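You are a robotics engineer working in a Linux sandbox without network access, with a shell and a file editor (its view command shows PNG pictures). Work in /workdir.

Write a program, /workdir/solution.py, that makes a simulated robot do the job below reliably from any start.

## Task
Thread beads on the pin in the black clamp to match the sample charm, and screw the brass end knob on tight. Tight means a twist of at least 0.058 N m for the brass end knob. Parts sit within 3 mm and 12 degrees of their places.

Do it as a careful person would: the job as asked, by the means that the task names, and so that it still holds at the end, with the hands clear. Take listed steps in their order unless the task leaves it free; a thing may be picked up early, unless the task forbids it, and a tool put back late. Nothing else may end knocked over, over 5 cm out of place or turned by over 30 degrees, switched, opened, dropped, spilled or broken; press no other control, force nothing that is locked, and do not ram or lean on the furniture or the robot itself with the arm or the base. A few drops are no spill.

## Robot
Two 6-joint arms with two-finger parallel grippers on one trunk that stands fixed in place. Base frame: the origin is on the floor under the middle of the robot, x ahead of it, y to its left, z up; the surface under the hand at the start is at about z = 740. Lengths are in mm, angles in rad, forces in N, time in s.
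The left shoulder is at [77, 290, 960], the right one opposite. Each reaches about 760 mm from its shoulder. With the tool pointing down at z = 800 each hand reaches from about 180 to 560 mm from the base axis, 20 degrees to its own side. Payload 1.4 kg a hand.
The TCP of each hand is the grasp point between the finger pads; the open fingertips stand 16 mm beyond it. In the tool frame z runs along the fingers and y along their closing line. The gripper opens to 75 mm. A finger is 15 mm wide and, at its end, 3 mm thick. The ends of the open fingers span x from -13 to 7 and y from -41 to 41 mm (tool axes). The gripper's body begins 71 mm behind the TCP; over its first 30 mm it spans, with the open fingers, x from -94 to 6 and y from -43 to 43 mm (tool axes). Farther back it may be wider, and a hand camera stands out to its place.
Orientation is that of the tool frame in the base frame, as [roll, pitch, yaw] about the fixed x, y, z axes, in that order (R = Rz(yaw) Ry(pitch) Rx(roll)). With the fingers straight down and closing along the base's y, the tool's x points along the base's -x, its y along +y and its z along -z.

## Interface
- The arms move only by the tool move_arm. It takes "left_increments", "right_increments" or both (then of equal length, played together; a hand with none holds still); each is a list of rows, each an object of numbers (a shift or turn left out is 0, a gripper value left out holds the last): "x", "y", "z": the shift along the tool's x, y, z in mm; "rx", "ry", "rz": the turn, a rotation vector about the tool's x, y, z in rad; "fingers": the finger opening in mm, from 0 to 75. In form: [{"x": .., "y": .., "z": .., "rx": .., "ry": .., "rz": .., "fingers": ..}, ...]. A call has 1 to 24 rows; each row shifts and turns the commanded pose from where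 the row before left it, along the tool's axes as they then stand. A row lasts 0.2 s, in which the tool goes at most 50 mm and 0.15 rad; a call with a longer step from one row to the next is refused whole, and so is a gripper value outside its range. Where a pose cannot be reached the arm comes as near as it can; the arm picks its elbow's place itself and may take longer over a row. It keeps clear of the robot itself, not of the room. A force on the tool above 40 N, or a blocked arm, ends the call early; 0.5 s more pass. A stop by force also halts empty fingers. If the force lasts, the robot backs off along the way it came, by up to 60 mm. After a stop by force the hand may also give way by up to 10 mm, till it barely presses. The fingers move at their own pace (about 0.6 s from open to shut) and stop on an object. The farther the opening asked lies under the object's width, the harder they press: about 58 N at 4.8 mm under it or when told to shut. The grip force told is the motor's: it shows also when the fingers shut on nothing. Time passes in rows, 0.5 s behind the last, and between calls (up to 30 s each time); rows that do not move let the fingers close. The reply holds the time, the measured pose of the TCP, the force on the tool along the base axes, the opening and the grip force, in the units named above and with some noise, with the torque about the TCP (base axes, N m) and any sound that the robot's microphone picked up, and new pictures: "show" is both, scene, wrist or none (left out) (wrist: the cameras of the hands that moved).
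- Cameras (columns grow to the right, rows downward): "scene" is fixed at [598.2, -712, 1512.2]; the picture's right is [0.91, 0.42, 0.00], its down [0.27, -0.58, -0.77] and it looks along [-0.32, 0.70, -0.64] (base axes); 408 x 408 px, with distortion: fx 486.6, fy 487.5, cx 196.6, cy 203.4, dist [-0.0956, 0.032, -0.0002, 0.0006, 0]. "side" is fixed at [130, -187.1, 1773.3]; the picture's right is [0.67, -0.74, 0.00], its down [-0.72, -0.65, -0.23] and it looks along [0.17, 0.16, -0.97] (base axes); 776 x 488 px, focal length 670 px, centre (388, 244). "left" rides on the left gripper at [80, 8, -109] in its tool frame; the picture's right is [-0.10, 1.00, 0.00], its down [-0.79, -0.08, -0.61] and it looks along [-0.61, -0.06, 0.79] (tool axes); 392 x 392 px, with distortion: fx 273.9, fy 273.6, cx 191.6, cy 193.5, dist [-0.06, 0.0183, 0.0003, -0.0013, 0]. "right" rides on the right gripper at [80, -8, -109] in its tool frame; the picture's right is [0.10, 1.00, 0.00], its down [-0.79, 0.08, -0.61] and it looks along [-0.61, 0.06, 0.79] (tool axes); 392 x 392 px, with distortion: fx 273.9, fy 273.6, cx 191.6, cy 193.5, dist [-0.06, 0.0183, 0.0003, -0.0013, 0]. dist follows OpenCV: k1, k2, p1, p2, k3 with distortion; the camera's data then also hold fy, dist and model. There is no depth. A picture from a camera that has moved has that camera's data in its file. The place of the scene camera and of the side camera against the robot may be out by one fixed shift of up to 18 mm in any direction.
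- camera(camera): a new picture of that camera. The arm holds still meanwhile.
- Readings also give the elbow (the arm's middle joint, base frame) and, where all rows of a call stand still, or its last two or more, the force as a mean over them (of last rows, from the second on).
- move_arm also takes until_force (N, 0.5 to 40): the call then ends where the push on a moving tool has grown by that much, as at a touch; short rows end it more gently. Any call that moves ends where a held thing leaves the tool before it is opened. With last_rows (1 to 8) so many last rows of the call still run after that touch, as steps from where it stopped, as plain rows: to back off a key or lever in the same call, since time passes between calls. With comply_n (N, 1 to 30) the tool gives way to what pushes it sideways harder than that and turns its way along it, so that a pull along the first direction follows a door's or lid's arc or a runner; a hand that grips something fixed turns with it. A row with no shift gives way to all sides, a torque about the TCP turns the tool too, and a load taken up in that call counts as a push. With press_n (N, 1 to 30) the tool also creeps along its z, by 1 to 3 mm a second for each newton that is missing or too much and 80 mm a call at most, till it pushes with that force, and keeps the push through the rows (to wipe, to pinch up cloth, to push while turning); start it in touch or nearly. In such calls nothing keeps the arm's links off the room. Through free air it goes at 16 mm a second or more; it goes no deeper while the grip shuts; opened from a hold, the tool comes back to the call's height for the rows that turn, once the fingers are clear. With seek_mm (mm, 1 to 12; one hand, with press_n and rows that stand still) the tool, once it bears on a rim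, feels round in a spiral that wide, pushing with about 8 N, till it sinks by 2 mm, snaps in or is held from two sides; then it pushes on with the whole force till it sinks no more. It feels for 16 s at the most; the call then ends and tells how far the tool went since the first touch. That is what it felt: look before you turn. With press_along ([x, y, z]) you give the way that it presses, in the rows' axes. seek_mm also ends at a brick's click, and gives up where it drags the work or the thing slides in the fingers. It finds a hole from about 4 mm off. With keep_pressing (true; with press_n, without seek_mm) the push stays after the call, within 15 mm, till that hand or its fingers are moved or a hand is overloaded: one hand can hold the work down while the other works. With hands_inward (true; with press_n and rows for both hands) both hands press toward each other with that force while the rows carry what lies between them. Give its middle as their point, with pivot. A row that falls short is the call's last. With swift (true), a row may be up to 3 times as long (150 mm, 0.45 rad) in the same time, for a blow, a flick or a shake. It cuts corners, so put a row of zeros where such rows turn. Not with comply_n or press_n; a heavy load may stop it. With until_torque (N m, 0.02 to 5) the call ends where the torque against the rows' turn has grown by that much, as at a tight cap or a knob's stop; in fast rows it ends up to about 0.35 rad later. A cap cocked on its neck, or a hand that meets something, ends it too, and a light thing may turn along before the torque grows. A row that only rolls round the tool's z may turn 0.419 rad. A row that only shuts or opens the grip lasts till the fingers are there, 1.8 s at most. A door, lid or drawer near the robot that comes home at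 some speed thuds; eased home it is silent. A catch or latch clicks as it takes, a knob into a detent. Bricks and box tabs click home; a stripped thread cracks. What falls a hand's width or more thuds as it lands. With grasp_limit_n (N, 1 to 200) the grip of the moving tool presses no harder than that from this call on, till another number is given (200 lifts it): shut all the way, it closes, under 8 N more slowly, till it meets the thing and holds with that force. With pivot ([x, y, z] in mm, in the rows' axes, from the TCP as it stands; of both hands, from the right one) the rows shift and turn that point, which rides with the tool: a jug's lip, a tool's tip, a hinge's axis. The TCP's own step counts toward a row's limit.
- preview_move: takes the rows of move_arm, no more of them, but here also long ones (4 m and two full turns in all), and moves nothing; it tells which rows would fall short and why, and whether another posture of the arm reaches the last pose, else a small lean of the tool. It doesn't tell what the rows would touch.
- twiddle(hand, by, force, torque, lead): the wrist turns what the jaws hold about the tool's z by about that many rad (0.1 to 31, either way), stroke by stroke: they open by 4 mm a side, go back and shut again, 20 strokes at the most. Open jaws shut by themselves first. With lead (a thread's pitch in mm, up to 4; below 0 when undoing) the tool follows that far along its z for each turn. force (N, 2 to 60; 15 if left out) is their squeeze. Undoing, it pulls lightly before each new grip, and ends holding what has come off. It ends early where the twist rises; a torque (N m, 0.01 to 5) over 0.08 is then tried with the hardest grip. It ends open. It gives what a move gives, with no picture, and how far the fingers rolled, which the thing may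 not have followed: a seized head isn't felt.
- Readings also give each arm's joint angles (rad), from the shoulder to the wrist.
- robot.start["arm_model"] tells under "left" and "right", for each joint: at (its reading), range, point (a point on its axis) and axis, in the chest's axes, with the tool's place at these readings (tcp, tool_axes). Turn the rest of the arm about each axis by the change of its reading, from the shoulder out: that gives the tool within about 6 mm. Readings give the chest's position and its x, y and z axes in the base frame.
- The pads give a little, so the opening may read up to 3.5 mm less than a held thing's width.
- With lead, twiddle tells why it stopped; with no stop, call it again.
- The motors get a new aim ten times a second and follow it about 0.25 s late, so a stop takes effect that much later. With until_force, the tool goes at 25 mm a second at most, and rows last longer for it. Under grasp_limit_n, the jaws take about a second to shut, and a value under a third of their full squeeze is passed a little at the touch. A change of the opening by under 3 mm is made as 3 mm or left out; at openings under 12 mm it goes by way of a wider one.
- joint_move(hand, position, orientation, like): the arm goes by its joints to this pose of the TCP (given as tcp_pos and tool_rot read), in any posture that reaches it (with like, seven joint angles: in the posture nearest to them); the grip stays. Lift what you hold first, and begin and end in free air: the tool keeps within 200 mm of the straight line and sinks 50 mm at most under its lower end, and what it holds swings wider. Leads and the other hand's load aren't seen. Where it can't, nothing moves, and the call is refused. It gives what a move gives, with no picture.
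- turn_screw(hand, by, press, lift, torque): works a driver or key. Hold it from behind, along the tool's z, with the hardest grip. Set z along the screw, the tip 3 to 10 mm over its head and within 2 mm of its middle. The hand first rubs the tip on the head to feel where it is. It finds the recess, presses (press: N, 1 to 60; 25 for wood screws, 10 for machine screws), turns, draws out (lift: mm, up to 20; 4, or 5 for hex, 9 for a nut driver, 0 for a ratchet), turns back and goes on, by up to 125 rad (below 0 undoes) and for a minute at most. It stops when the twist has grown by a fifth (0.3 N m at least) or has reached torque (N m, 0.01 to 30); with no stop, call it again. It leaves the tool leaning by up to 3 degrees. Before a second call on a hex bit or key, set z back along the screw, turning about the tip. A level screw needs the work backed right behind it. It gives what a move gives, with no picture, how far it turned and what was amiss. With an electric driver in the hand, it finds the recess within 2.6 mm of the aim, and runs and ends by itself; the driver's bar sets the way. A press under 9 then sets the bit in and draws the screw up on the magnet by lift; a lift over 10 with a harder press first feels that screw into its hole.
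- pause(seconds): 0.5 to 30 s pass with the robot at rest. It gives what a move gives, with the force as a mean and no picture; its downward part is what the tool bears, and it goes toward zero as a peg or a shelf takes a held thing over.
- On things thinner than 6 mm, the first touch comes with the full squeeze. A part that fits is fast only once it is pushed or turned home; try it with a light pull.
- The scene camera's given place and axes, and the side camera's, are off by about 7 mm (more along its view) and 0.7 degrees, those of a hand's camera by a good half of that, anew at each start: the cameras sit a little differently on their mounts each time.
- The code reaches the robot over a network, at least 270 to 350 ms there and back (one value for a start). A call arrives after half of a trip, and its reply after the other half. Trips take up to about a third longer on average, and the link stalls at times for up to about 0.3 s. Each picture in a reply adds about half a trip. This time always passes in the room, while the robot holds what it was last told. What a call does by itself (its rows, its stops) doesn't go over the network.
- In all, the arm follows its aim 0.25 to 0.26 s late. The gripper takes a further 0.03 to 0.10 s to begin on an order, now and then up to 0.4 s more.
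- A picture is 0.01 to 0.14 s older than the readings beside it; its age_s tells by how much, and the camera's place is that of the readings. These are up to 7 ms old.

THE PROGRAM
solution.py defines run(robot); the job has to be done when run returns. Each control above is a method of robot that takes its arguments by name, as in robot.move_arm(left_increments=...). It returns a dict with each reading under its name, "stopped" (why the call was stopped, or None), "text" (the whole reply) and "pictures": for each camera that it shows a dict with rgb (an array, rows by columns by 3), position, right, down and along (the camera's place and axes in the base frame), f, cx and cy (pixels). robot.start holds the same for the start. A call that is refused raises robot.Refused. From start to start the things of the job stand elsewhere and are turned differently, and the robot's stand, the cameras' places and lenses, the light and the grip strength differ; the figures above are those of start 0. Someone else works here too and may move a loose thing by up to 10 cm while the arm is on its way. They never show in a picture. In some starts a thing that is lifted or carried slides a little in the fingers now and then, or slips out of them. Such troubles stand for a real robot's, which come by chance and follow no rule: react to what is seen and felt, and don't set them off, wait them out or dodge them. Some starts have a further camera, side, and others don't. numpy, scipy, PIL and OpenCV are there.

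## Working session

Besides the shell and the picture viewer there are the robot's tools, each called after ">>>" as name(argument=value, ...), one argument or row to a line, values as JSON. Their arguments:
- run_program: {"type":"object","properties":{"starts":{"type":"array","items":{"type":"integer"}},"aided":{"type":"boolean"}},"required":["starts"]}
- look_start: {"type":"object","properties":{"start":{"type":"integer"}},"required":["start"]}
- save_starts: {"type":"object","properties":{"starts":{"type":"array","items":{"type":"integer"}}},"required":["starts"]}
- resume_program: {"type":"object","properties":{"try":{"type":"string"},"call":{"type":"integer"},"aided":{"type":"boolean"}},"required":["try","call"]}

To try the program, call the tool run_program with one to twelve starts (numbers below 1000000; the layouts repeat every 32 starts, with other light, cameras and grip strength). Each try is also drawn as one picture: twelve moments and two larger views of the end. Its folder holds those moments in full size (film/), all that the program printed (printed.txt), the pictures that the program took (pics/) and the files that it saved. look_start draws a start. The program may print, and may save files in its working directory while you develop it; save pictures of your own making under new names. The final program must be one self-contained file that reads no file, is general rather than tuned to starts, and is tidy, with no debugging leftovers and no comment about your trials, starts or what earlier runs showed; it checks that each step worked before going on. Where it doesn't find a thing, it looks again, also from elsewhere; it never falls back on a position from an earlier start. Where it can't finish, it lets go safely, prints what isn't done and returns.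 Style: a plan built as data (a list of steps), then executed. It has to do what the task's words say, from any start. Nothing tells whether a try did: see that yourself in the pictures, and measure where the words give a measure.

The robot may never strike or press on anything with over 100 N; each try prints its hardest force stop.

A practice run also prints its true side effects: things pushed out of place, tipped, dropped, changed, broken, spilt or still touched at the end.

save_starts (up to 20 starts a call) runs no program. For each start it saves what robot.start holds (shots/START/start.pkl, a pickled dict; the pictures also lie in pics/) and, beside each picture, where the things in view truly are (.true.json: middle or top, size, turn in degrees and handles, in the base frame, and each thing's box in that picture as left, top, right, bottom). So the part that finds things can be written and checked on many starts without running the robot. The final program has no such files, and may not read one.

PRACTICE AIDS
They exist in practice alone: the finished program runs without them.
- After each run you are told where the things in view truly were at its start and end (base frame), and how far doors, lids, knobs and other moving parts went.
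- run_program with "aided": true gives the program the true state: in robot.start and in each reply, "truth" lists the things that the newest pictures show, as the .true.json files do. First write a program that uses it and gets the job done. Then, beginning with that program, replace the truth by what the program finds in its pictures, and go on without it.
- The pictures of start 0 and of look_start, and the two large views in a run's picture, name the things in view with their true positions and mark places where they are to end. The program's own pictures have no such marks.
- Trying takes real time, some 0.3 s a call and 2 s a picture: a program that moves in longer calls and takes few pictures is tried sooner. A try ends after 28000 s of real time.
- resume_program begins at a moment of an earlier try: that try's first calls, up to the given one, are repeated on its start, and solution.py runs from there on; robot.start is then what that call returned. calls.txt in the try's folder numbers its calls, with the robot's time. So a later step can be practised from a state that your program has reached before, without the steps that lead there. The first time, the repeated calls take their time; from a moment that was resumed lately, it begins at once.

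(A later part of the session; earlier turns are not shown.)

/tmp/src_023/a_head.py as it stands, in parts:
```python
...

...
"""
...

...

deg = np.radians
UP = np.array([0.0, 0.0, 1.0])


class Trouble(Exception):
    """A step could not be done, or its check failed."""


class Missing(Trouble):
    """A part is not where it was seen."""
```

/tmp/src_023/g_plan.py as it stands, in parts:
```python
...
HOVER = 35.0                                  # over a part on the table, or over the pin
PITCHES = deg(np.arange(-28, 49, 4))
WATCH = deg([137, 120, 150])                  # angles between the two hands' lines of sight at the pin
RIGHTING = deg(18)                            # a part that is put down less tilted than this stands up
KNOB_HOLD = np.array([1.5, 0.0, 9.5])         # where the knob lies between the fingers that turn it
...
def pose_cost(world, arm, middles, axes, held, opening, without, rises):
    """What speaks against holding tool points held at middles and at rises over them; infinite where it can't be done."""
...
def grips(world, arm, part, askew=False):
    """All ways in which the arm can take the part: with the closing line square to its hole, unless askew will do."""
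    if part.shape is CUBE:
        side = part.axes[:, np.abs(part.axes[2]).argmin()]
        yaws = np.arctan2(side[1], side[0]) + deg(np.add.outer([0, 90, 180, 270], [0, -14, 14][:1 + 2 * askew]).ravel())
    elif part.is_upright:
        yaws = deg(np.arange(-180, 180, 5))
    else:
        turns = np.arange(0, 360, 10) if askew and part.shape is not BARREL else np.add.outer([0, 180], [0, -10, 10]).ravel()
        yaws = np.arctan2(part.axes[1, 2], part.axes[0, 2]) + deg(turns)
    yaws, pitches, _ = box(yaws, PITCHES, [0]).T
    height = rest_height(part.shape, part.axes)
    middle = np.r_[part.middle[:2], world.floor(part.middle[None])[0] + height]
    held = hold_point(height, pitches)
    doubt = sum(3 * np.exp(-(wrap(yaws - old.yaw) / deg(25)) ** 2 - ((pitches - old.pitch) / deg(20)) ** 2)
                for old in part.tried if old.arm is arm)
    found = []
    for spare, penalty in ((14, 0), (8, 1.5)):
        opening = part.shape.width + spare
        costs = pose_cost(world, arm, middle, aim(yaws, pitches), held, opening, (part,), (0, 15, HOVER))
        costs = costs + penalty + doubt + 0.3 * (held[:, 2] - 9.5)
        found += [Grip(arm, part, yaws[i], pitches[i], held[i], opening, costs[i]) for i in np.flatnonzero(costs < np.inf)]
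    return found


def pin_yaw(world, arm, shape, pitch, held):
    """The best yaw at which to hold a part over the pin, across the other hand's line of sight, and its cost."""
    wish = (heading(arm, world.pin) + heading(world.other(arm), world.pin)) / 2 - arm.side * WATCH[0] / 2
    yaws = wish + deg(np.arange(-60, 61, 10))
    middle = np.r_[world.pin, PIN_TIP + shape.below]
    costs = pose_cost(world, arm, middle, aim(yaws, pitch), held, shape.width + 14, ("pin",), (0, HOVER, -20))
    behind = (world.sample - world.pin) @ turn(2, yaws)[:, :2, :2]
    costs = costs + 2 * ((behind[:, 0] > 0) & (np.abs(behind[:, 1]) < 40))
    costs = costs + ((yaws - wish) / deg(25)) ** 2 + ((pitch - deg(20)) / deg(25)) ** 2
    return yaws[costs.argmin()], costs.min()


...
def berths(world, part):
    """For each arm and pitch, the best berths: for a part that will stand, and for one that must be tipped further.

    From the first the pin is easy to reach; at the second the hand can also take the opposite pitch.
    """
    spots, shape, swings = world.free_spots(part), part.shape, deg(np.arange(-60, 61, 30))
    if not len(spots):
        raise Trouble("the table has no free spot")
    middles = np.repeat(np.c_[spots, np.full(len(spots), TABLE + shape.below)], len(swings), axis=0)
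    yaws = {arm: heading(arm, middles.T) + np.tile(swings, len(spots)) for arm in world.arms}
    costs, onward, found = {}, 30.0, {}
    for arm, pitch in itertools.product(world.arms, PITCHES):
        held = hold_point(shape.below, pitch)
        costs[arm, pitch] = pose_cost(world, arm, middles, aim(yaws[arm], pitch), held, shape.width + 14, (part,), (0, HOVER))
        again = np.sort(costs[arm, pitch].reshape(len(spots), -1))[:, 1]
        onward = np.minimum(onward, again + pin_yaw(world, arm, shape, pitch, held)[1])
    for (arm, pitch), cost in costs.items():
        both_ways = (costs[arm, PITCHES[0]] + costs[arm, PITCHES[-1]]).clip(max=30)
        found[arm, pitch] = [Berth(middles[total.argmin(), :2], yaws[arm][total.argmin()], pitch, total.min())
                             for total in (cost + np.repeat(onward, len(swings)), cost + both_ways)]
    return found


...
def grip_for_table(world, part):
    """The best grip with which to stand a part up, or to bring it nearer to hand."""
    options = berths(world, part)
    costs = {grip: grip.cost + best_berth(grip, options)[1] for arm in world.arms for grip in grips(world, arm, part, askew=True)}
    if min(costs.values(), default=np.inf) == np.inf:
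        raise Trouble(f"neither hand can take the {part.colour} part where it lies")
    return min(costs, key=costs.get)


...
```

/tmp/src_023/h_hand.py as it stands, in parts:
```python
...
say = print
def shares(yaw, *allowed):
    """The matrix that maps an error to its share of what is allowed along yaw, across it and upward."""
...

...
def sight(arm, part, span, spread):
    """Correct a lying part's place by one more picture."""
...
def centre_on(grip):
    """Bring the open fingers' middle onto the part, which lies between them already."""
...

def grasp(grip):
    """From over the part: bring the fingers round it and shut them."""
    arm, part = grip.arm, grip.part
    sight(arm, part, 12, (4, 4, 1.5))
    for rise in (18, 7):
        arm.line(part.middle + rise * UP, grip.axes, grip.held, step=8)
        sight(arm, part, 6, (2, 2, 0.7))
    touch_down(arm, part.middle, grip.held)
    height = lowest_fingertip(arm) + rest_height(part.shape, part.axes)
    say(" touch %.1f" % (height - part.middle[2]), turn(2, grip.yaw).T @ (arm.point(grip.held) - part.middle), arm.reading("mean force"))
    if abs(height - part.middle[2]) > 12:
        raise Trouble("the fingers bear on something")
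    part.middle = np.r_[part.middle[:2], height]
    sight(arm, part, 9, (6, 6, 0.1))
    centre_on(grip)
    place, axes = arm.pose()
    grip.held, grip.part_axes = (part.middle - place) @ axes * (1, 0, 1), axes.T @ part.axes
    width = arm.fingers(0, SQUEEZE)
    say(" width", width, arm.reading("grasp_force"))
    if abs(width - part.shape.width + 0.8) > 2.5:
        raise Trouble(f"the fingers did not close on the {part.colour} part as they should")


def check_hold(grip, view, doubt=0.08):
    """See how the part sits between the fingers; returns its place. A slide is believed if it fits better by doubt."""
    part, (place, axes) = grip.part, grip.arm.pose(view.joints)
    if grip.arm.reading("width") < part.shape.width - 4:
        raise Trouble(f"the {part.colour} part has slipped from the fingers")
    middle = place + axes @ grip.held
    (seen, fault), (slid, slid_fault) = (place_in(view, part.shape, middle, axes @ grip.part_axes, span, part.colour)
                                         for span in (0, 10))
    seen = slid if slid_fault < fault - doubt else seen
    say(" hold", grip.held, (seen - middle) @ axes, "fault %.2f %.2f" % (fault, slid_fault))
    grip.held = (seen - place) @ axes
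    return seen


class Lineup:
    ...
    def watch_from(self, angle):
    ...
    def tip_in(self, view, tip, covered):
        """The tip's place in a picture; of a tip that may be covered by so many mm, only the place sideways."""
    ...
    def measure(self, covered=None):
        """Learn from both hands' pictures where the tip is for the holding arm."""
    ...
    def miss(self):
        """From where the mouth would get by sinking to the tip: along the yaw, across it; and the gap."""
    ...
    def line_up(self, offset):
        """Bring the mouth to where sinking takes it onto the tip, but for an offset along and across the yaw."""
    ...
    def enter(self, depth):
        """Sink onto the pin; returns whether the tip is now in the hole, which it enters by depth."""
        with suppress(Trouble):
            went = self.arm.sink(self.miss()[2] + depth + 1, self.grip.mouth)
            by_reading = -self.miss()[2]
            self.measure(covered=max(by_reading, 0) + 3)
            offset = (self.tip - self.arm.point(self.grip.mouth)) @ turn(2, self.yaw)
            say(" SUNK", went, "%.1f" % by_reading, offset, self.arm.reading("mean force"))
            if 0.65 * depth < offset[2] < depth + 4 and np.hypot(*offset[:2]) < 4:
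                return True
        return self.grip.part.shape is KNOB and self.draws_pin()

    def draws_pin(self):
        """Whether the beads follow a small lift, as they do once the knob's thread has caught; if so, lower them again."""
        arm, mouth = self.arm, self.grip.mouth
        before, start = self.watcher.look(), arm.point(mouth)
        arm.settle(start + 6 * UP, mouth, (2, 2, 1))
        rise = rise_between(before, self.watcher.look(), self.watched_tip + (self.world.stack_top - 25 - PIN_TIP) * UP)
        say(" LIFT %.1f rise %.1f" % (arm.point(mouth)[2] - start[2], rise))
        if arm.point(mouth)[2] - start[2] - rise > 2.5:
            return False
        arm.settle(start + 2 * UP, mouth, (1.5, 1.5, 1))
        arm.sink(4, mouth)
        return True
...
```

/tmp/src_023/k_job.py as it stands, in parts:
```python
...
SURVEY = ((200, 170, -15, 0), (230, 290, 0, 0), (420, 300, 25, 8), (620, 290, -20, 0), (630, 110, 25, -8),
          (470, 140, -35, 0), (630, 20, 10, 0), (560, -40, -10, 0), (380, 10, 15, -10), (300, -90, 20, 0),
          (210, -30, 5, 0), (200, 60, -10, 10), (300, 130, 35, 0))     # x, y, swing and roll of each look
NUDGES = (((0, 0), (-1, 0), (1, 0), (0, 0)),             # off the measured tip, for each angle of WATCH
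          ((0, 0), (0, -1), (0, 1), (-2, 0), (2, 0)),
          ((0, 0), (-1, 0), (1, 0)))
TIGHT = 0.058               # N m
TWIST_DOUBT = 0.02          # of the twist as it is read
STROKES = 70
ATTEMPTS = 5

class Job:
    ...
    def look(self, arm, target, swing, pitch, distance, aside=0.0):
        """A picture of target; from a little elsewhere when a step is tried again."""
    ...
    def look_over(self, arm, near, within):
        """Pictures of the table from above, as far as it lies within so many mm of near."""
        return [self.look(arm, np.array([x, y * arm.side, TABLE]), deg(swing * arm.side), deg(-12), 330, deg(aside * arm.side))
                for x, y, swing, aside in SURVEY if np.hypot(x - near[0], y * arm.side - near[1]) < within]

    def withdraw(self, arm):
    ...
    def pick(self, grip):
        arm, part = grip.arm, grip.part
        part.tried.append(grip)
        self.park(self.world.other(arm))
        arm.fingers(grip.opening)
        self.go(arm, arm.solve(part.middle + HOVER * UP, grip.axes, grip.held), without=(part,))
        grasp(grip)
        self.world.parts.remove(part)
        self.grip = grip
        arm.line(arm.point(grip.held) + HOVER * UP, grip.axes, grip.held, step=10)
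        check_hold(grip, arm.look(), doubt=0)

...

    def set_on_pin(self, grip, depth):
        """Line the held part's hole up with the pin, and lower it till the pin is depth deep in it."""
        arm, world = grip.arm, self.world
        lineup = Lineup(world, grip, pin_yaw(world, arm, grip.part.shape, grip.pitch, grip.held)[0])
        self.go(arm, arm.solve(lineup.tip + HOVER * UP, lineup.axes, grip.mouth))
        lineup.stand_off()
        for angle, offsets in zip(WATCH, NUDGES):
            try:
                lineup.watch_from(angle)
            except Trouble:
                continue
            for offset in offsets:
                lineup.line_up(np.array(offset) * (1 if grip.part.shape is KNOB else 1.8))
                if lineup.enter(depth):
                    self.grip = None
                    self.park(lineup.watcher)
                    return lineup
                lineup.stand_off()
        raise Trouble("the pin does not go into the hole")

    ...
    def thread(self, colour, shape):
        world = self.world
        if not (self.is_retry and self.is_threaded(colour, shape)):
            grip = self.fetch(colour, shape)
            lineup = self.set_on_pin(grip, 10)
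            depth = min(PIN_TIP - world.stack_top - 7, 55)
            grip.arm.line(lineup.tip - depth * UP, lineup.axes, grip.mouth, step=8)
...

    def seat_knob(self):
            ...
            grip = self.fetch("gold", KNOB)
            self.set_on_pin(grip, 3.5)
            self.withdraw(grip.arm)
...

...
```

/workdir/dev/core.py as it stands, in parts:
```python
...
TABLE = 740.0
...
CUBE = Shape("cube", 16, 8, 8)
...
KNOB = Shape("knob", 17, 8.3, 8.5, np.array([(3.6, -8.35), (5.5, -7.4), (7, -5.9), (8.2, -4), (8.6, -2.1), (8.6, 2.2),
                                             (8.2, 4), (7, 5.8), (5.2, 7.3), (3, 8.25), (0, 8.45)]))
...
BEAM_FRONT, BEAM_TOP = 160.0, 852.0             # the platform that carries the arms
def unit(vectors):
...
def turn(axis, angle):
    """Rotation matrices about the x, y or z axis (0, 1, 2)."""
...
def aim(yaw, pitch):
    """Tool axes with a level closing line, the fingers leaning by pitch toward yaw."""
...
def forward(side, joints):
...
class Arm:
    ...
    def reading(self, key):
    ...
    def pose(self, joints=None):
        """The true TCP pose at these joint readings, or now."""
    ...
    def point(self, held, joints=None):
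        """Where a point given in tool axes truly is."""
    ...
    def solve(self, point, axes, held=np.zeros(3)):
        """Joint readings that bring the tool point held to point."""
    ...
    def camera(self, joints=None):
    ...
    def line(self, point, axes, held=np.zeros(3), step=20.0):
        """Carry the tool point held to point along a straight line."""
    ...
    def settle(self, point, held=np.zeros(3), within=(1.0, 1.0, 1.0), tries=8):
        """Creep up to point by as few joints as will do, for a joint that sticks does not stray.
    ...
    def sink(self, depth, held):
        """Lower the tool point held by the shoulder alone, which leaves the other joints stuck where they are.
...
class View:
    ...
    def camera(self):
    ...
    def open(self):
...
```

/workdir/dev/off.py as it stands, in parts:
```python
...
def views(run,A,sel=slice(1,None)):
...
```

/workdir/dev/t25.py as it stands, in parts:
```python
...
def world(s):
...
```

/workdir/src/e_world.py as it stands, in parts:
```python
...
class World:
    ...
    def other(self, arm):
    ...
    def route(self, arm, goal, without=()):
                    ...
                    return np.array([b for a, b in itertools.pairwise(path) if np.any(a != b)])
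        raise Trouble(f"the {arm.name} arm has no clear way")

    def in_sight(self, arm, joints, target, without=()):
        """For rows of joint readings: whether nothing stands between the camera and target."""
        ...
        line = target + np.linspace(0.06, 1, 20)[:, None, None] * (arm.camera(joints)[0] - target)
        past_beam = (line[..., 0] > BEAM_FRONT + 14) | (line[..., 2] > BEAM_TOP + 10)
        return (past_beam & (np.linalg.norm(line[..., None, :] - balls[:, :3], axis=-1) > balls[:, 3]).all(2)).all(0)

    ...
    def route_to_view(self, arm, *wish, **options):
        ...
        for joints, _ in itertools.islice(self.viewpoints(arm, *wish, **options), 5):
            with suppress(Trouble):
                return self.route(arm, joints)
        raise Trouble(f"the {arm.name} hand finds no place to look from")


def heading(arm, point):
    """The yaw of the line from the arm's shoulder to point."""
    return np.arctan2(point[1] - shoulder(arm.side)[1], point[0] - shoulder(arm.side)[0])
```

View /workdir/dev/m.png

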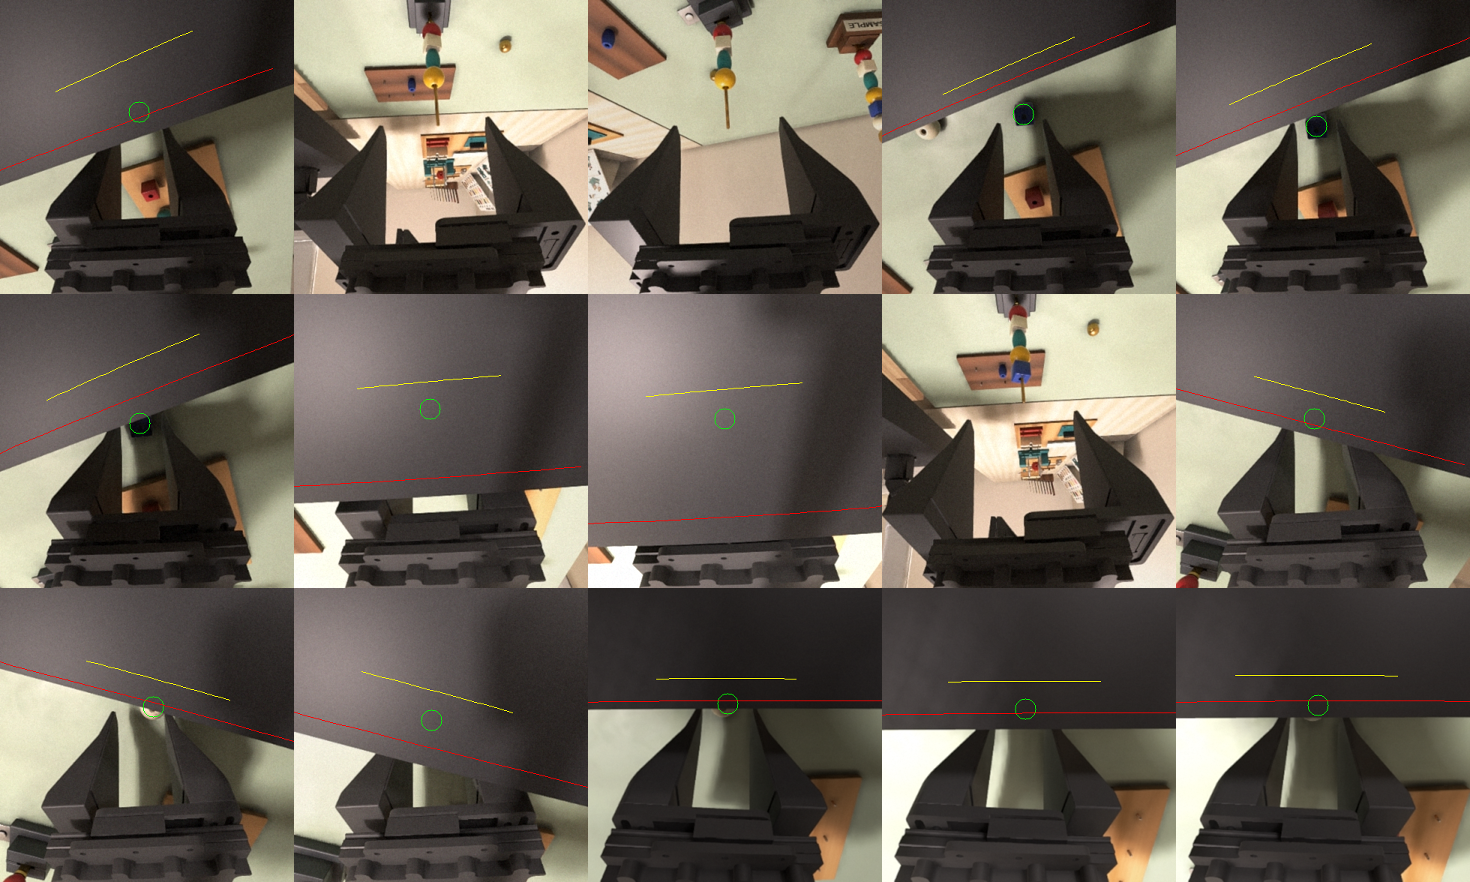

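```bash
cd /workdir; cat > dev/ed.py <<'EOF'
def sub(f,a,b,n=1):
    p='/workdir/src/'+f; s=open(p).read(); assert s.count(a)==n,(f,a[:60],s.count(a)); open(p,'w').write(s.replace(a,b))
EOF
cd dev; python - <<'EOF'
from ed import sub
sub('e_world.py','(line[..., 0] > BEAM_FRONT + 14) | (line[..., 2] > BEAM_TOP + 10)','(line[..., 0] > BEAM_FRONT + 10) | (line[..., 2] > BEAM_TOP + 8)')
sub('g_plan.py','PITCHES = deg(np.arange(-28, 49, 4))','PITCHES = deg(np.arange(-32, 49, 4))')
sub('g_plan.py','costs[arm, PITCHES[0]] + costs','costs[arm, PITCHES[1]] + costs')
sub('g_plan.py','''    found = []
    for spare, penalty in ((14, 0), (8, 1.5)):
        opening = part.shape.width + spare
        costs = pose_cost(world, arm, middle, aim(yaws, pitches), held, opening, (part,), (0, 15, HOVER))
        costs = costs + penalty + doubt + 0.3 * (held[:, 2] - 9.5)
''','''    found, axes = [], aim(yaws, pitches)
    for rise in (0, HOVER):
        joints = arm.solve(middle + rise * UP - np.einsum("nij,nj->ni", axes, held), axes)
        doubt = doubt + 20 * ~world.in_sight(arm, joints, middle, (part, world.other(arm)))
    for spare, penalty in ((14, 0), (8, 1.5)):
        opening = part.shape.width + spare
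        costs = pose_cost(world, arm, middle, axes, held, opening, (part,), (0, 15, HOVER))
        costs = costs + penalty + doubt + 0.3 * (held[:, 2] - 9.5)
''')
sub('g_plan.py','''    costs = costs + ((yaws - wish) / deg(25)) ** 2 + ((pitch - deg(20)) / deg(25)) ** 2
    return yaws[costs.argmin()], costs.min()
''','''    costs = costs + ((yaws - wish) / deg(25)) ** 2 + ((pitch - deg(20)) / deg(25)) ** 2
    return yaws[costs.argmin()], costs.min() if pitch > STEEPEST else np.inf
''')
sub('g_plan.py','''RIGHTING =''','''STEEPEST = deg(6)                             # with less pitch, a held part hides the pin from the hand's camera
RIGHTING =''')
sub('g_plan.py','costs = {grip: grip.cost + best_berth','costs = {grip: 2 * grip.cost + best_berth')
# grasp
sub('h_hand.py','''    if abs(height - part.middle[2]) > 12:
        raise Trouble("the fingers bear on something")
    part.middle = np.r_[part.middle[:2], height]
    sight(arm, part, 9, (6, 6, 0.1))
    centre_on(grip)
    place, axes = arm.pose()
    grip.held, grip.part_axes = (part.middle - place) @ axes * (1, 0, 1), axes.T @ part.axes
''','''    if abs(height - part.middle[2]) < 12:
        part.middle = np.r_[part.middle[:2], height]
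        sight(arm, part, 12, (2.5, 2.5, 1.2))
    if abs(height - part.middle[2]) > 4:
        raise Trouble("the fingers bear on something")
    centre_on(grip)
    place, axes = arm.pose()
    grip.held, grip.part_axes = (part.middle - place) @ axes * (1, 0, 1), axes.T @ part.axes
    if part.shape is CUBE:
        grip.part_axes = squared(grip.part_axes)
''')
sub('h_hand.py','''def grasp(grip):''','''def squared(axes):
    """A cube's axes in the tool frame once the pads lie flat on it."""
    normal = axes[:, np.abs(axes[1]).argmax()]
    return Rotation.from_rotvec(np.cross(normal, (0, np.sign(normal[1]), 0))).as_matrix() @ axes


def grasp(grip):''')
sub('h_hand.py','''def check_hold(grip, view, doubt=0.08):
    """See how the part sits between the fingers; returns its place. A slide is believed if it fits better by doubt."""
''','''def check_hold(grip, view, is_new=False):
    """See how the part sits between the fingers; returns its place. In a hold that is not new, a slide must show clearly."""
''')
sub('h_hand.py','seen = slid if slid_fault < fault - doubt else seen','seen = slid if slid_fault < (fault if is_new else min(fault - 0.08, 0.6 * fault)) else seen')
sub('k_job.py','check_hold(grip, arm.look(), doubt=0)','check_hold(grip, arm.look(), is_new=True)')
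# entering
sub('h_hand.py','''        with suppress(Trouble):
            went = self.arm.sink(self.miss()[2] + depth + 1, self.grip.mouth)
            by_reading = -self.miss()[2]
            self.measure(covered=max(by_reading, 0) + 3)
            offset = (self.tip - self.arm.point(self.grip.mouth)) @ turn(2, self.yaw)
            say(" SUNK", went, "%.1f" % by_reading, offset, self.arm.reading("mean force"))
            if 0.65 * depth < offset[2] < depth + 4 and np.hypot(*offset[:2]) < 4:
                return True
        return self.grip.part.shape is KNOB and self.draws_pin()
''','''        self.arm.sink(self.miss()[2] + depth + 1, self.grip.mouth)
        say(" DOWN %.1f" % -self.miss()[2], self.arm.reading("mean force"))
        if self.grip.part.shape is not KNOB:
            return -self.miss()[2] > 0.65 * depth and self.is_caught()
        self.measure(covered=max(-self.miss()[2], 0) + 3)
        offset = (self.tip - self.arm.point(self.grip.mouth)) @ turn(2, self.yaw)
        say(" SUNK", offset)
        return (0.65 * depth < offset[2] < depth + 4 and np.hypot(*offset[:2]) < 4) or self.draws_pin()

    def is_caught(self):
        """Whether the pin stays in the middle of a bead that is nudged aside, as it does not if they merely look in line."""
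        arm, mouth = self.arm, self.grip.mouth
        start, across = arm.point(mouth), unit(np.cross(self.tip - arm.camera()[0], UP))
        arm.settle(start + 5 * across, mouth, shares(self.yaw, 2, 0.8, 2), tries=3)
        view = arm.look()
        apart = across @ (check_hold(self.grip, view) - self.tip_in(view, self.tip, 3 - self.miss()[2]))
        say(" NUDGED %.1f apart %.1f" % (across @ (arm.point(mouth) - start), apart), arm.reading("mean force"))
        arm.settle(start, mouth, (1.5, 1.5, 2), tries=3)
        return abs(apart) < 2.8
''')
sub('k_job.py','''NUDGES = (((0, 0), (-1, 0), (1, 0), (0, 0)),             # off the measured tip, for each angle of WATCH
          ((0, 0), (0, -1), (0, 1), (-2, 0), (2, 0)),
          ((0, 0), (-1, 0), (1, 0)))
''','''BEAD_TRIES = {137: ((0, 0), (-1.8, 0), (1.8, 0)),       # degrees between the hands' lines of sight: aims off the measured tip
              150: ((0, 0), (0, -1.8), (0, 1.8))}
KNOB_TRIES = {137: ((0, 0), (-1, 0), (1, 0), (0, 0)),
              120: ((0, 0), (0, -1), (0, 1), (-2, 0), (2, 0)),
              150: ((0, 0), (-1, 0), (1, 0))}
''')
sub('g_plan.py','WATCH = deg([137, 120, 150])                  # angles between','WATCH = deg(137)                              # the best angle between')
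sub('g_plan.py','WATCH[0] / 2','WATCH / 2')
sub('k_job.py','''    def set_on_pin(self, grip, depth):''','''    def set_on_pin(self, grip, depth, tries):''')
sub('k_job.py','''        for angle, offsets in zip(WATCH, NUDGES):
            try:
                lineup.watch_from(angle)''','''        for angle, offsets in tries.items():
            try:
                lineup.watch_from(deg(angle))''')
sub('k_job.py','lineup.line_up(np.array(offset) * (1 if grip.part.shape is KNOB else 1.8))','lineup.line_up(np.array(offset))')
sub('k_job.py','self.set_on_pin(grip, 10)','self.set_on_pin(grip, 10, BEAD_TRIES)')
sub('k_job.py','self.set_on_pin(grip, 3.5)','self.set_on_pin(grip, 3.5, KNOB_TRIES)')
sub('k_job.py','ATTEMPTS = 5','ATTEMPTS = 6')
sub('k_job.py','''        return [self.look(arm, np.array([x, y * arm.side, TABLE]), deg(swing * arm.side), deg(-12), 330, deg(aside * arm.side))
                for x, y, swing, aside in SURVEY if np.hypot(x - near[0], y * arm.side - near[1]) < within]
''','''        views = []
        for x, y, swing, aside in np.array(SURVEY) * (1, arm.side, arm.side, arm.side):
            if np.hypot(x - near[0], y - near[1]) < within:
                with suppress(NoWay):
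                    views.append(self.look(arm, np.array([x, y, TABLE]), deg(swing), deg(-12), 330, deg(aside)))
        return views
''')
sub('a_head.py','''class Missing(Trouble):''','''class NoWay(Trouble):
    """An arm has no clear way to where it is wanted, and has not moved."""


class Missing(Trouble):''')
sub('e_world.py','raise Trouble(f"the {arm.name} arm has no clear way")','raise NoWay(f"the {arm.name} arm has no clear way")')
sub('e_world.py','raise Trouble(f"the {arm.name} hand finds no place to look from")','raise NoWay(f"the {arm.name} hand finds no place to look from")')
sub('e_world.py','''            with suppress(Trouble):
                return self.route''','''            with suppress(NoWay):
                return self.route''')
sub('k_job.py','''                lineup.watch_from(deg(angle))
            except Trouble:''','''                lineup.watch_from(deg(angle))
            except NoWay:''')
EOF
cd ..; cat dev/lint.sh; sh dev/lint.sh; cd dev; nproc; python -c "
import core as C, numpy as np
print(C.forward(1,C.PARKED*1)[0], C.forward(-1,C.deg([80,-46,61,-38,-58,-54]))[0])"
```

```text
cd /workdir; python dev/build.py && python -m pyflakes dev/core.py 2>/dev/null || python -c "import sys; sys.path.insert(0,'dev'); import core"
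2
[ 281.48732159  380.61479233 1027.71420251] [ 203.51239184 -189.63247193  950.80403793]
```

```bash
cd /workdir/dev; (timeout 550 python dry.py 0 18 1 9 26 > /tmp/d1.txt 2>&1 &) ; timeout 550 python dry.py 24 23 8 17 5 > /tmp/d2.txt 2>&1; sleep 15; cat /tmp/d1.txt /tmp/d2.txt | cut -c1-420
```

```text
0 [365  20] | r48(4.7) | l24(1.0) | r20(0.0) | l32(1.9) | l44(1.9) | r-28(5.7) >-28@330,-240 t0 r16(0.2) | l8(1.1) | | | 52s
18 [515 -80] | r28(0.3) | r28(0.8) | r36(1.4) | r36(0.9) | r24(0.9) | r28(0.3) | r44(3.8) >-28@270,-90 t103 r28(0.9) >-28@270,-90 t60 r12(0.6) >-28@270,-90 t30 r-8(0.4) >-28@360,-240 t10 r24(0.6) | | | 72s
1 [465  70] | r32(0.3) | l20(1.2) | l20(1.6) | r48(4.2) | l20(0.8) | r32(0.7) | l40(1.0) | | | 47s
9 [415 -30] | l20(2.4) | r20(3.5) | r16(0.6) | r16(0.2) | l28(4.1) | r20(0.3) | r28(0.7) | | | 45s
24 [365  20] | l16(0.5) | r36(1.2) | l16(0.1) | l16(0.1) | l-12(1.4) >-12@450,270 t0 l16(0.9) | r-28(1.8) >-28@330,-240 t0 r16(0.2) | r16(0.5) | | | 63s
23 [465 120] | r48(6.4) >28@360,-240 t38 r-12(0.3) >28@360,-150 t2 l20(0.3) | l20(1.0) | l20(0.0) | l20(0.3) | l40(1.0) | l20(0.2) | l16(0.6) | | | 51s
8 [465 -30] | r20(0.4) | r36(2.5) | r24(0.1) | l36(0.6) | r20(0.7) | r28(0.4) | r20(0.7) | | | 35s
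17 [565 -30] l48(8.2) >44@420,90 t4 | r40(1.2) | r40(1.1) | r40(0.0) | r40(0.3) | l44(1.3) | r40(0.3) | r40(0.8) | | | 30s
5 [515 -30] | r32(0.3) | r36(1.2) | r32(0.0) | l36(0.4) | r40(1.3) | r40(0.5) | r40(1.9) >-28@270,-90 t31 l4(0.1) >36@390,30 t1 r32(0.7) | | | 45s
```

```bash
cd /workdir; tail -1 /tmp/d1.txt | cut -c1-400; sed -i 's/ SUNK/ SUNK/' dev/t90.py
```

```text
9 [415 -30] | l20(2.4) | r20(3.5) | r16(0.6) | r16(0.2) | l28(4.1) | r20(0.3) | r28(0.7) | | | 45s
```

>>> run_program(
  starts=[64,82,87,88,47,48,53,63],
  aided=true,
)

```text
start 64: the program ran to its end; ended at 2124 s after 1176 calls; force stops 0; side effects: none; picture: runs/024_start64/film.png
truly, at the start (base frame, mm): red round bead middle [217.0, 83.0, 749.0], turned -153.0 degrees; cream cube bead middle [498.0, -46.0, 748.0], turned 33.0 degrees; teal barrel bead middle [538.0, -77.0, 751.0], turned -58.0 degrees; yellow round bead middle [575.0, 93.0, 749.0], turned 38.0 degrees; blue cube bead middle [305.0, 41.0, 748.0], turned -146.0 degrees; cream round bead middle [180.0, -127.0, 749.0], turned 121.0 degrees; brass end knob middle [435.0, 25.0, 748.0], turned -98.0 degrees; blue barrel bead middle [335.0, -121.0, 759.0], turned -90.0 degrees; red cube bead middle [287.0, 161.0, 756.0], turned -90.0 degrees; teal round bead middle [335.0, 161.0, 757.0], turned -90.0 degrees; charm pin middle [365.0, 20.0, 826.0], turned -90.0 degrees; dark bead board middle [335.0, -145.0, 747.0], turned -90.0 degrees; pale bead board middle [335.0, 185.0, 747.0], turned -90.0 degrees; sample charm middle [496.0, 92.0, 825.0], turned -57.0 degrees; bearing cap middle [395.0, -442.0, 754.0], turned -90.0 degrees; bearing cap middle [395.0, -487.0, 754.0], turned -90.0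 degrees
truly, at the end (base frame, mm): red round bead middle [364.0, 20.0, 791.0], turned -93.0 degrees; cream cube bead middle [365.0, 20.0, 809.0], turned 68.0 degrees; teal barrel bead middle [365.0, 20.0, 828.0], turned 1.0 degrees; yellow round bead middle [364.0, 21.0, 848.0], turned 41.0 degrees; blue cube bead middle [364.0, 21.0, 866.0], turned -163.0 degrees; cream round bead middle [364.0, 21.0, 883.0], turned 148.0 degrees; brass end knob middle [365.0, 20.0, 901.0], turned 95.0 degrees; bearing cap middle [395.0, -442.0, 754.0], turned -90.0 degrees; bearing cap middle [395.0, -487.0, 754.0], turned -90.0 degrees; short bearing block middle [395.0, -532.0, 766.0], turned -90.0 degrees; short bearing block middle [395.0, -577.0, 766.0], turned -90.0 degrees; pale bead board middle [335.0, 185.0, 747.0], turned -90.0 degrees; red cube bead middle [287.0, 161.0, 756.0], turned -90.0 degrees; teal round bead middle [335.0, 161.0, 757.0], turned -90.0 degrees; tall bearing block middle [395.0, -622.0, 771.0], turned -90.0 degrees; dark bead board middle [335.0, -145.0, 747.0], turned -90.0 degrees
undone [] t=2124 cpu=114

start 82: the program ran to its end; ended at 1668 s after 921 calls; force stops 0; side effects: bead red round on the floor; picture: runs/024_start82/film.png
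truly, at the start (base frame, mm): red round bead middle [432.0, -3.0, 749.0], turned 39.0 degrees; cream cube bead middle [399.0, -101.0, 748.0], turned 39.0 degrees; teal barrel bead middle [611.0, -42.0, 751.0], turned 79.0 degrees; yellow round bead middle [612.0, -84.0, 749.0], turned 131.0 degrees; blue cube bead middle [353.0, -146.0, 748.0], turned 101.0 degrees; cream round bead middle [456.0, -354.0, 749.0], turned -136.0 degrees; brass end knob middle [491.0, -125.0, 749.0], turned -21.0 degrees; blue barrel bead middle [485.0, -221.0, 759.0], turned -90.0 degrees; red cube bead middle [437.0, 61.0, 756.0], turned -90.0 degrees; dark bead board middle [485.0, -245.0, 747.0], turned -90.0 degrees; charm pin middle [515.0, -80.0, 826.0], turned -90.0 degrees; teal round bead middle [485.0, 61.0, 757.0], turned -90.0 degrees; pale bead board middle [485.0, 85.0, 747.0], turned -90.0 degrees; sample charm middle [654.0, 44.0, 825.0], turned -67.0 degrees
truly, at the end (base frame, mm): red round bead middle [327.0, 59.0, 10.0], turned 82.0 degrees; cream cube bead middle [399.0, -101.0, 748.0], turned 39.0 degrees; teal barrel bead middle [611.0, -42.0, 751.0], turned 79.0 degrees; yellow round bead middle [612.0, -84.0, 749.0], turned 131.0 degrees; blue cube bead middle [353.0, -146.0, 748.0], turned 101.0 degrees; cream round bead middle [456.0, -354.0, 749.0], turned -136.0 degrees; brass end knob middle [491.0, -125.0, 749.0], turned -21.0 degrees; blue barrel bead middle [485.0, -221.0, 759.0], turned -90.0 degrees; dark bead board middle [485.0, -245.0, 747.0], turned -90.0 degrees; bearing cap middle [545.0, -542.0, 754.0], turned -90.0 degrees; bearing cap middle [545.0, -587.0, 754.0], turned -90.0 degrees; charm pin middle [515.0, -80.0, 826.0],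 turned -90.0 degrees
Trouble at the step 'thread the red round bead': the pin does not go into the hole.
Trouble at the step 'thread the red round bead': no red round part is to be found.
Trouble at the step 'thread the red round bead': no red round part is to be found.
Trouble at the step 'thread the red round bead': no red round part is to be found.
Trouble at the step 'thread the red round bead': no red round part is to be found.
Trouble at the step 'thread the red round bead': no red round part is to be found.
undone ['thread the red round bead', 'thread the cream cube bead', 'thread the teal barrel bead', 'thread the gold round bead', 'thread the blue cube bead', 'thread the cream round bead', 'screw the end knob on tight', 'compare the charm with the sample', 'take the hands clear'] t=1667 cpu=83

start 87: the program ran to its end; ended at 1978 s after 1143 calls; force stops 0; side effects: none; picture: runs/024_start87/film.png
truly, at the start (base frame, mm): red round bead middle [430.0, 107.0, 750.0], turned 140.0 degrees; cream cube bead middle [567.0, 299.0, 748.0], turned -51.0 degrees; teal barrel bead middle [400.0, 35.0, 751.0], turned -166.0 degrees; yellow round bead middle [357.0, 172.0, 749.0], turned 150.0 degrees; blue cube bead middle [406.0, 163.0, 748.0], turned 64.0 degrees; cream round bead middle [317.0, 55.0, 749.0], turned 155.0 degrees; brass end knob middle [562.0, 181.0, 748.0], turned 123.0 degrees; red cube bead middle [387.0, 261.0, 756.0], turned -90.0 degrees; teal round bead middle [435.0, 261.0, 757.0], turned -90.0 degrees; charm pin middle [465.0, 120.0, 826.0], turned -90.0 degrees; pale bead board middle [435.0, 285.0, 747.0], turned -90.0 degrees; blue barrel bead middle [435.0, -21.0, 759.0], turned -90.0 degrees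; dark bead board middle [435.0, -45.0, 747.0], turned -90.0 degrees; sample charm middle [616.0, 84.0, 825.0], turned -72.0 degrees; bearing cap middle [495.0, -342.0, 754.0], turned -90.0 degrees
truly, at the end (base frame, mm): red round bead middle [465.0, 121.0, 791.0], turned 173.0 degrees; cream cube bead middle [465.0, 120.0, 809.0], turned -154.0 degrees; teal barrel bead middle [465.0, 120.0, 828.0], turned 167.0 degrees; yellow round bead middle [464.0, 121.0, 848.0], turned 103.0 degrees; blue cube bead middle [464.0, 120.0, 866.0], turned 20.0 degrees; cream round bead middle [465.0, 121.0, 883.0], turned 115.0 degrees; brass end knob middle [465.0, 120.0, 901.0], turned -111.0 degrees; red cube bead middle [387.0, 261.0, 756.0], turned -90.0 degrees; teal round bead middle [435.0, 261.0, 757.0], turned -90.0 degrees; pale bead board middle [435.0, 285.0, 747.0], turned -90.0 degrees; short bearing block middle [495.0, -432.0, 766.0], turned -90.0 degrees; bearing cap middle [495.0, -387.0, 754.0], turned -90.0 degrees; short bearing block middle [495.0, -477.0, 766.0], turned -90.0 degrees; bearing cap middle [495.0, -342.0, 754.0], turned -90.0 degrees; tall bearing block middle [495.0, -522.0, 771.0], turned -90.0 degrees; tall bearing block middle [495.0, -567.0, 771.0], turned -90.0 degrees
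Trouble at the step 'thread the red round bead': the fingers bear on something.
undone [] t=1978 cpu=114

start 88: the program ran to its end; ended at 3039 s after 1837 calls; force stops 0; side effects: none; picture: runs/024_start88/film.png
truly, at the start (base frame, mm): red round bead middle [313.0, -35.0, 749.0], turned -106.0 degrees; cream cube bead middle [332.0, 258.0, 748.0], turned 162.0 degrees; teal barrel bead middle [386.0, -64.0, 751.0], turned -29.0 degrees; yellow round bead middle [457.0, 278.0, 749.0], turned -44.0 degrees; blue cube bead middle [204.0, 183.0, 748.0], turned 74.0 degrees; cream round bead middle [183.0, 98.0, 749.0], turned -171.0 degrees; brass end knob middle [479.0, -46.0, 748.0], turned -90.0 degrees; charm pin middle [365.0, 20.0, 826.0], turned -90.0 degrees; red cube bead middle [287.0, 161.0, 756.0], turned -90.0 degrees; teal round bead middle [335.0, 161.0, 757.0], turned -90.0 degrees; pale bead board middle [335.0, 185.0, 747.0], turned -90.0 degrees; short bearing block middle [395.0, -532.0, 766.0], turned -90.0 degrees; bearing cap middle [395.0, -442.0, 754.0], turned -90.0 degrees; bearing cap middle [395.0, -487.0, 754.0], turned -90.0 degrees; short bearing block middle [395.0, -577.0, 766.0], turned -90.0 degrees; sample charm middle [477.0, 171.0, 825.0], turned -110.0 degrees
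truly, at the end (base frame, mm): red round bead middle [366.0, 20.0, 791.0], turned -120.0 degrees; cream cube bead middle [364.0, 20.0, 809.0], turned 158.0 degrees; teal barrel bead middle [365.0, 20.0, 828.0], turned -47.0 degrees; yellow round bead middle [365.0, 21.0, 848.0], turned -113.0 degrees; blue cube bead middle [365.0, 21.0, 866.0], turned 18.0 degrees; cream round bead middle [365.0, 21.0, 883.0], turned -117.0 degrees; brass end knob middle [365.0, 20.0, 901.0], turned -122.0 degrees; bearing cap middle [395.0, -442.0, 754.0], turned -90.0 degrees; bearing cap middle [395.0, -487.0, 754.0], turned -90.0 degrees; short bearing block middle [395.0, -532.0, 766.0], turned -90.0 degrees; pale bead board middle [335.0, 185.0, 747.0], turned -90.0 degrees; red cube bead middle [287.0, 161.0, 756.0], turned -90.0 degrees; short bearing block middle [395.0, -577.0, 766.0], turned -90.0 degrees; teal round bead middle [335.0, 161.0, 757.0], turned -90.0 degrees; tall bearing block middle [395.0, -622.0, 771.0], turned -90.0 degrees; sample charm middle [477.0, 171.0, 825.0], turned -110.0 degrees
Trouble at the step 'screw the end knob on tight': the knob is not on the pin.
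undone [] t=3039 cpu=157

start 47: the program ran to its end; ended at 2057 s after 1205 calls; force stops 0; side effects: none; picture: runs/024_start47/film.png
truly, at the start (base frame, mm): red round bead middle [356.0, 24.0, 750.0], turned -34.0 degrees; cream cube bead middle [580.0, 222.0, 748.0], turned 82.0 degrees; teal barrel bead middle [266.0, 40.0, 751.0], turned 122.0 degrees; yellow round bead middle [330.0, 99.0, 749.0], turned -175.0 degrees; blue cube bead middle [279.0, 134.0, 748.0], turned -88.0 degrees; cream round bead middle [282.0, -86.0, 749.0], turned -136.0 degrees; brass end knob middle [450.0, 184.0, 748.0], turned 64.0 degrees; red cube bead middle [337.0, 261.0, 756.0], turned -90.0 degrees; teal round bead middle [385.0, 261.0, 757.0], turned -90.0 degrees; charm pin middle [415.0, 120.0, 826.0], turned -90.0 degrees; pale bead board middle [385.0, 285.0, 747.0], turned -90.0 degrees; blue barrel bead middle [425.0, -18.0, 759.0], turned -62.0 degrees; dark bead board middle [437.0, -39.0, 747.0], turned -62.0 degrees; sample charm middle [522.0, 132.0, 825.0], turned -55.0 degrees; bearing cap middle [445.0, -342.0, 754.0], turned -90.0 degrees
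truly, at the end (base frame, mm): red round bead middle [416.0, 120.0, 791.0], turned -23.0 degrees; cream cube bead middle [415.0, 121.0, 809.0], turned 28.0 degrees; teal barrel bead middle [415.0, 121.0, 828.0], turned 153.0 degrees; yellow round bead middle [414.0, 121.0, 848.0], turned -169.0 degrees; blue cube bead middle [414.0, 120.0, 866.0], turned -62.0 degrees; cream round bead middle [415.0, 121.0, 883.0], turned -129.0 degrees; brass end knob middle [415.0, 120.0, 901.0], turned -113.0 degrees; red cube bead middle [337.0, 261.0, 756.0], turned -90.0 degrees; teal round bead middle [385.0, 261.0, 757.0], turned -90.0 degrees; short bearing block middle [445.0, -432.0, 766.0], turned -90.0 degrees; pale bead board middle [385.0, 285.0, 747.0], turned -90.0 degrees; bearing cap middle [445.0, -387.0, 754.0], turned -90.0 degrees; bearing cap middle [445.0, -342.0, 754.0], turned -90.0 degrees; short bearing block middle [445.0, -477.0, 766.0], turned -90.0 degrees; tall bearing block middle [445.0, -522.0, 771.0], turned -90.0 degrees; tall bearing block middle [445.0, -567.0, 771.0], turned -90.0 degrees
undone [] t=2057 cpu=112

start 48: the program ran to its end; ended at 1339 s after 755 calls; force stops 0; side effects: bead red round on the floor; picture: runs/024_start48/film.png
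truly, at the start (base frame, mm): red round bead middle [626.0, -125.0, 750.0], turned 24.0 degrees; cream cube bead middle [383.0, 281.0, 748.0], turned -10.0 degrees; teal barrel bead middle [420.0, -117.0, 751.0], turned -110.0 degrees; yellow round bead middle [361.0, 43.0, 749.0], turned -49.0 degrees; blue cube bead middle [589.0, 207.0, 748.0], turned 64.0 degrees; cream round bead middle [578.0, -29.0, 757.0], turned 72.0 degrees; brass end knob middle [431.0, 102.0, 748.0], turned -16.0 degrees; red cube bead middle [437.0, 261.0, 756.0], turned -90.0 degrees; charm pin middle [515.0, 120.0, 826.0], turned -90.0 degrees; teal round bead middle [485.0, 261.0, 757.0], turned -90.0 degrees; pale bead board middle [485.0, 285.0, 747.0], turned -90.0 degrees; short bearing block middle [545.0, -432.0, 766.0], turned -90.0 degrees; short bearing block middle [545.0, -477.0, 766.0], turned -90.0 degrees; tall bearing block middle [545.0, -522.0, 771.0], turned -90.0 degrees; bearing cap middle [545.0, -387.0, 754.0], turned -90.0 degrees; tall bearing block middle [545.0, -567.0, 771.0], turned -90.0 degrees
truly, at the end (base frame, mm): red round bead middle [-198.0, -359.0, 10.0], turned -74.0 degrees; cream cube bead middle [383.0, 281.0, 748.0], turned -10.0 degrees; teal barrel bead middle [420.0, -117.0, 751.0], turned -110.0 degrees; yellow round bead middle [361.0, 43.0, 749.0], turned -49.0 degrees; blue cube bead middle [589.0, 207.0, 748.0], turned 64.0 degrees; cream round bead middle [578.0, -29.0, 757.0], turned 72.0 degrees; brass end knob middle [431.0, 102.0, 748.0], turned -16.0 degrees; red cube bead middle [437.0, 261.0, 756.0], turned -90.0 degrees; teal round bead middle [485.0, 261.0, 757.0], turned -90.0 degrees; pale bead board middle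 [485.0, 285.0, 747.0], turned -90.0 degrees; short bearing block middle [545.0, -432.0, 766.0], turned -90.0 degrees; bearing cap middle [545.0, -387.0, 754.0], turned -90.0 degrees; bearing cap middle [545.0, -342.0, 754.0], turned -90.0 degrees; short bearing block middle [545.0, -477.0, 766.0], turned -90.0 degrees; tall bearing block middle [545.0, -522.0, 771.0], turned -90.0 degrees; tall bearing block middle [545.0, -567.0, 771.0], turned -90.0 degrees
Trouble at the step 'thread the red round bead': no red round part is to be found.
Trouble at the step 'thread the red round bead': no red round part is to be found.
Trouble at the step 'thread the red round bead': no red round part is to be found.
Trouble at the step 'thread the red round bead': no red round part is to be found.
Trouble at the step 'thread the red round bead': no red round part is to be found.
Trouble at the step 'thread the red round bead': no red round part is to be found.
undone ['thread the red round bead', 'thread the cream cube bead', 'thread the teal barrel bead', 'thread the gold round bead', 'thread the blue cube bead', 'thread the cream round bead', 'screw the end knob on tight', 'compare the charm with the sample', 'take the hands clear'] t=1339 cpu=89

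start 53: the program ran to its end; ended at 1974 s after 1199 calls; force stops 0; side effects: none; picture: runs/024_start53/film.png
truly, at the start (base frame, mm): red round bead middle [303.0, -180.0, 750.0], turned 72.0 degrees; cream cube bead middle [517.0, 182.0, 748.0], turned -163.0 degrees; teal barrel bead middle [249.0, -103.0, 751.0], turned 38.0 degrees; yellow round bead middle [249.0, 234.0, 749.0], turned -112.0 degrees; blue cube bead middle [390.0, -99.0, 748.0], turned -141.0 degrees; cream round bead middle [292.0, -83.0, 749.0], turned -56.0 degrees; brass end knob middle [500.0, -86.0, 748.0], turned 46.0 degrees; charm pin middle [415.0, 20.0, 826.0], turned -90.0 degrees; blue barrel bead middle [431.0, -171.0, 759.0], turned -92.0 degrees; red cube bead middle [337.0, 161.0, 756.0], turned -90.0 degrees; dark bead board middle [430.0, -195.0, 747.0], turned -92.0 degrees; teal round bead middle [385.0, 161.0, 757.0], turned -90.0 degrees; pale bead board middle [385.0, 185.0, 747.0], turned -90.0 degrees; sample charm middle [535.0, 60.0, 825.0], turned -81.0 degrees; bearing cap middle [445.0, -442.0, 754.0], turned -90.0 degrees; bearing cap middle [445.0, -487.0, 754.0], turned -90.0 degrees
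truly, at the end (base frame, mm): red round bead middle [414.0, 20.0, 791.0], turned 93.0 degrees; cream cube bead middle [415.0, 20.0, 809.0], turned 116.0 degrees; teal barrel bead middle [415.0, 21.0, 828.0], turned 45.0 degrees; yellow round bead middle [414.0, 20.0, 848.0], turned -136.0 degrees; blue cube bead middle [414.0, 19.0, 866.0], turned -161.0 degrees; cream round bead middle [415.0, 19.0, 883.0], turned -49.0 degrees; brass end knob middle [415.0, 20.0, 901.0], turned -37.0 degrees; bearing cap middle [445.0, -442.0, 754.0], turned -90.0 degrees; bearing cap middle [445.0, -487.0, 754.0], turned -90.0 degrees; short bearing block middle [445.0, -532.0, 766.0], turned -90.0 degrees; red cube bead middle [337.0, 161.0, 756.0], turned -90.0 degrees; pale bead board middle [385.0, 185.0, 747.0], turned -90.0 degrees; teal round bead middle [385.0, 161.0, 757.0], turned -90.0 degrees; dark bead board middle [430.0, -195.0, 747.0], turned -92.0 degrees; short bearing block middle [445.0, -577.0, 766.0], turned -90.0 degrees; blue barrel bead middle [431.0, -171.0, 759.0], turned -92.0 degrees
undone [] t=1974 cpu=77

start 63: the program ran to its end; ended at 1837 s after 1081 calls; force stops 0; side effects: none; picture: runs/024_start63/film.png
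truly, at the start (base frame, mm): red round bead middle [271.0, 215.0, 749.0], turned 64.0 degrees; cream cube bead middle [262.0, -11.0, 748.0], turned 44.0 degrees; teal barrel bead middle [327.0, -134.0, 759.0], turned 91.0 degrees; yellow round bead middle [397.0, 133.0, 750.0], turned -115.0 degrees; blue cube bead middle [515.0, 288.0, 756.0], turned 88.0 degrees; cream round bead middle [495.0, 24.0, 749.0], turned -106.0 degrees; brass end knob middle [294.0, 87.0, 748.0], turned 46.0 degrees; blue barrel bead middle [338.0, -99.0, 759.0], turned -99.0 degrees; dark bead board middle [334.0, -122.0, 747.0], turned -99.0 degrees; charm pin middle [415.0, 70.0, 826.0], turned -90.0 degrees; red cube bead middle [436.0, 258.0, 756.0], turned -113.0 degrees; teal round bead middle [481.0, 239.0, 757.0], turned -113.0 degrees; pale bead board middle [490.0, 261.0, 747.0], turned -113.0 degrees; sample charm middle [559.0, 73.0, 825.0], turned -63.0 degrees
truly, at the end (base frame, mm): red round bead middle [414.0, 70.0, 791.0], turned 13.0 degrees; cream cube bead middle [415.0, 71.0, 809.0], turned 117.0 degrees; teal barrel bead middle [414.0, 70.0, 828.0], turned 104.0 degrees; yellow round bead middle [415.0, 70.0, 848.0], turned -132.0 degrees; blue cube bead middle [414.0, 70.0, 866.0], turned 24.0 degrees; cream round bead middle [414.0, 70.0, 883.0], turned -105.0 degrees; brass end knob middle [414.0, 70.0, 901.0], turned -84.0 degrees; bearing cap middle [445.0, -392.0, 754.0], turned -90.0 degrees; bearing cap middle [445.0, -437.0, 754.0], turned -90.0 degrees; short bearing block middle [445.0, -482.0, 766.0], turned -90.0 degrees; red cube bead middle [437.0, 258.0, 756.0], turned -113.0 degrees; short bearing block middle [445.0, -527.0, 766.0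], turned -90.0 degrees; teal round bead middle [481.0, 239.0, 757.0], turned -113.0 degrees; tall bearing block middle [445.0, -572.0, 771.0], turned -90.0 degrees; pale bead board middle [490.0, 261.0, 747.0], turned -113.0 degrees; tall bearing block middle [445.0, -617.0, 771.0], turned -90.0 degrees
undone [] t=1837 cpu=95
```

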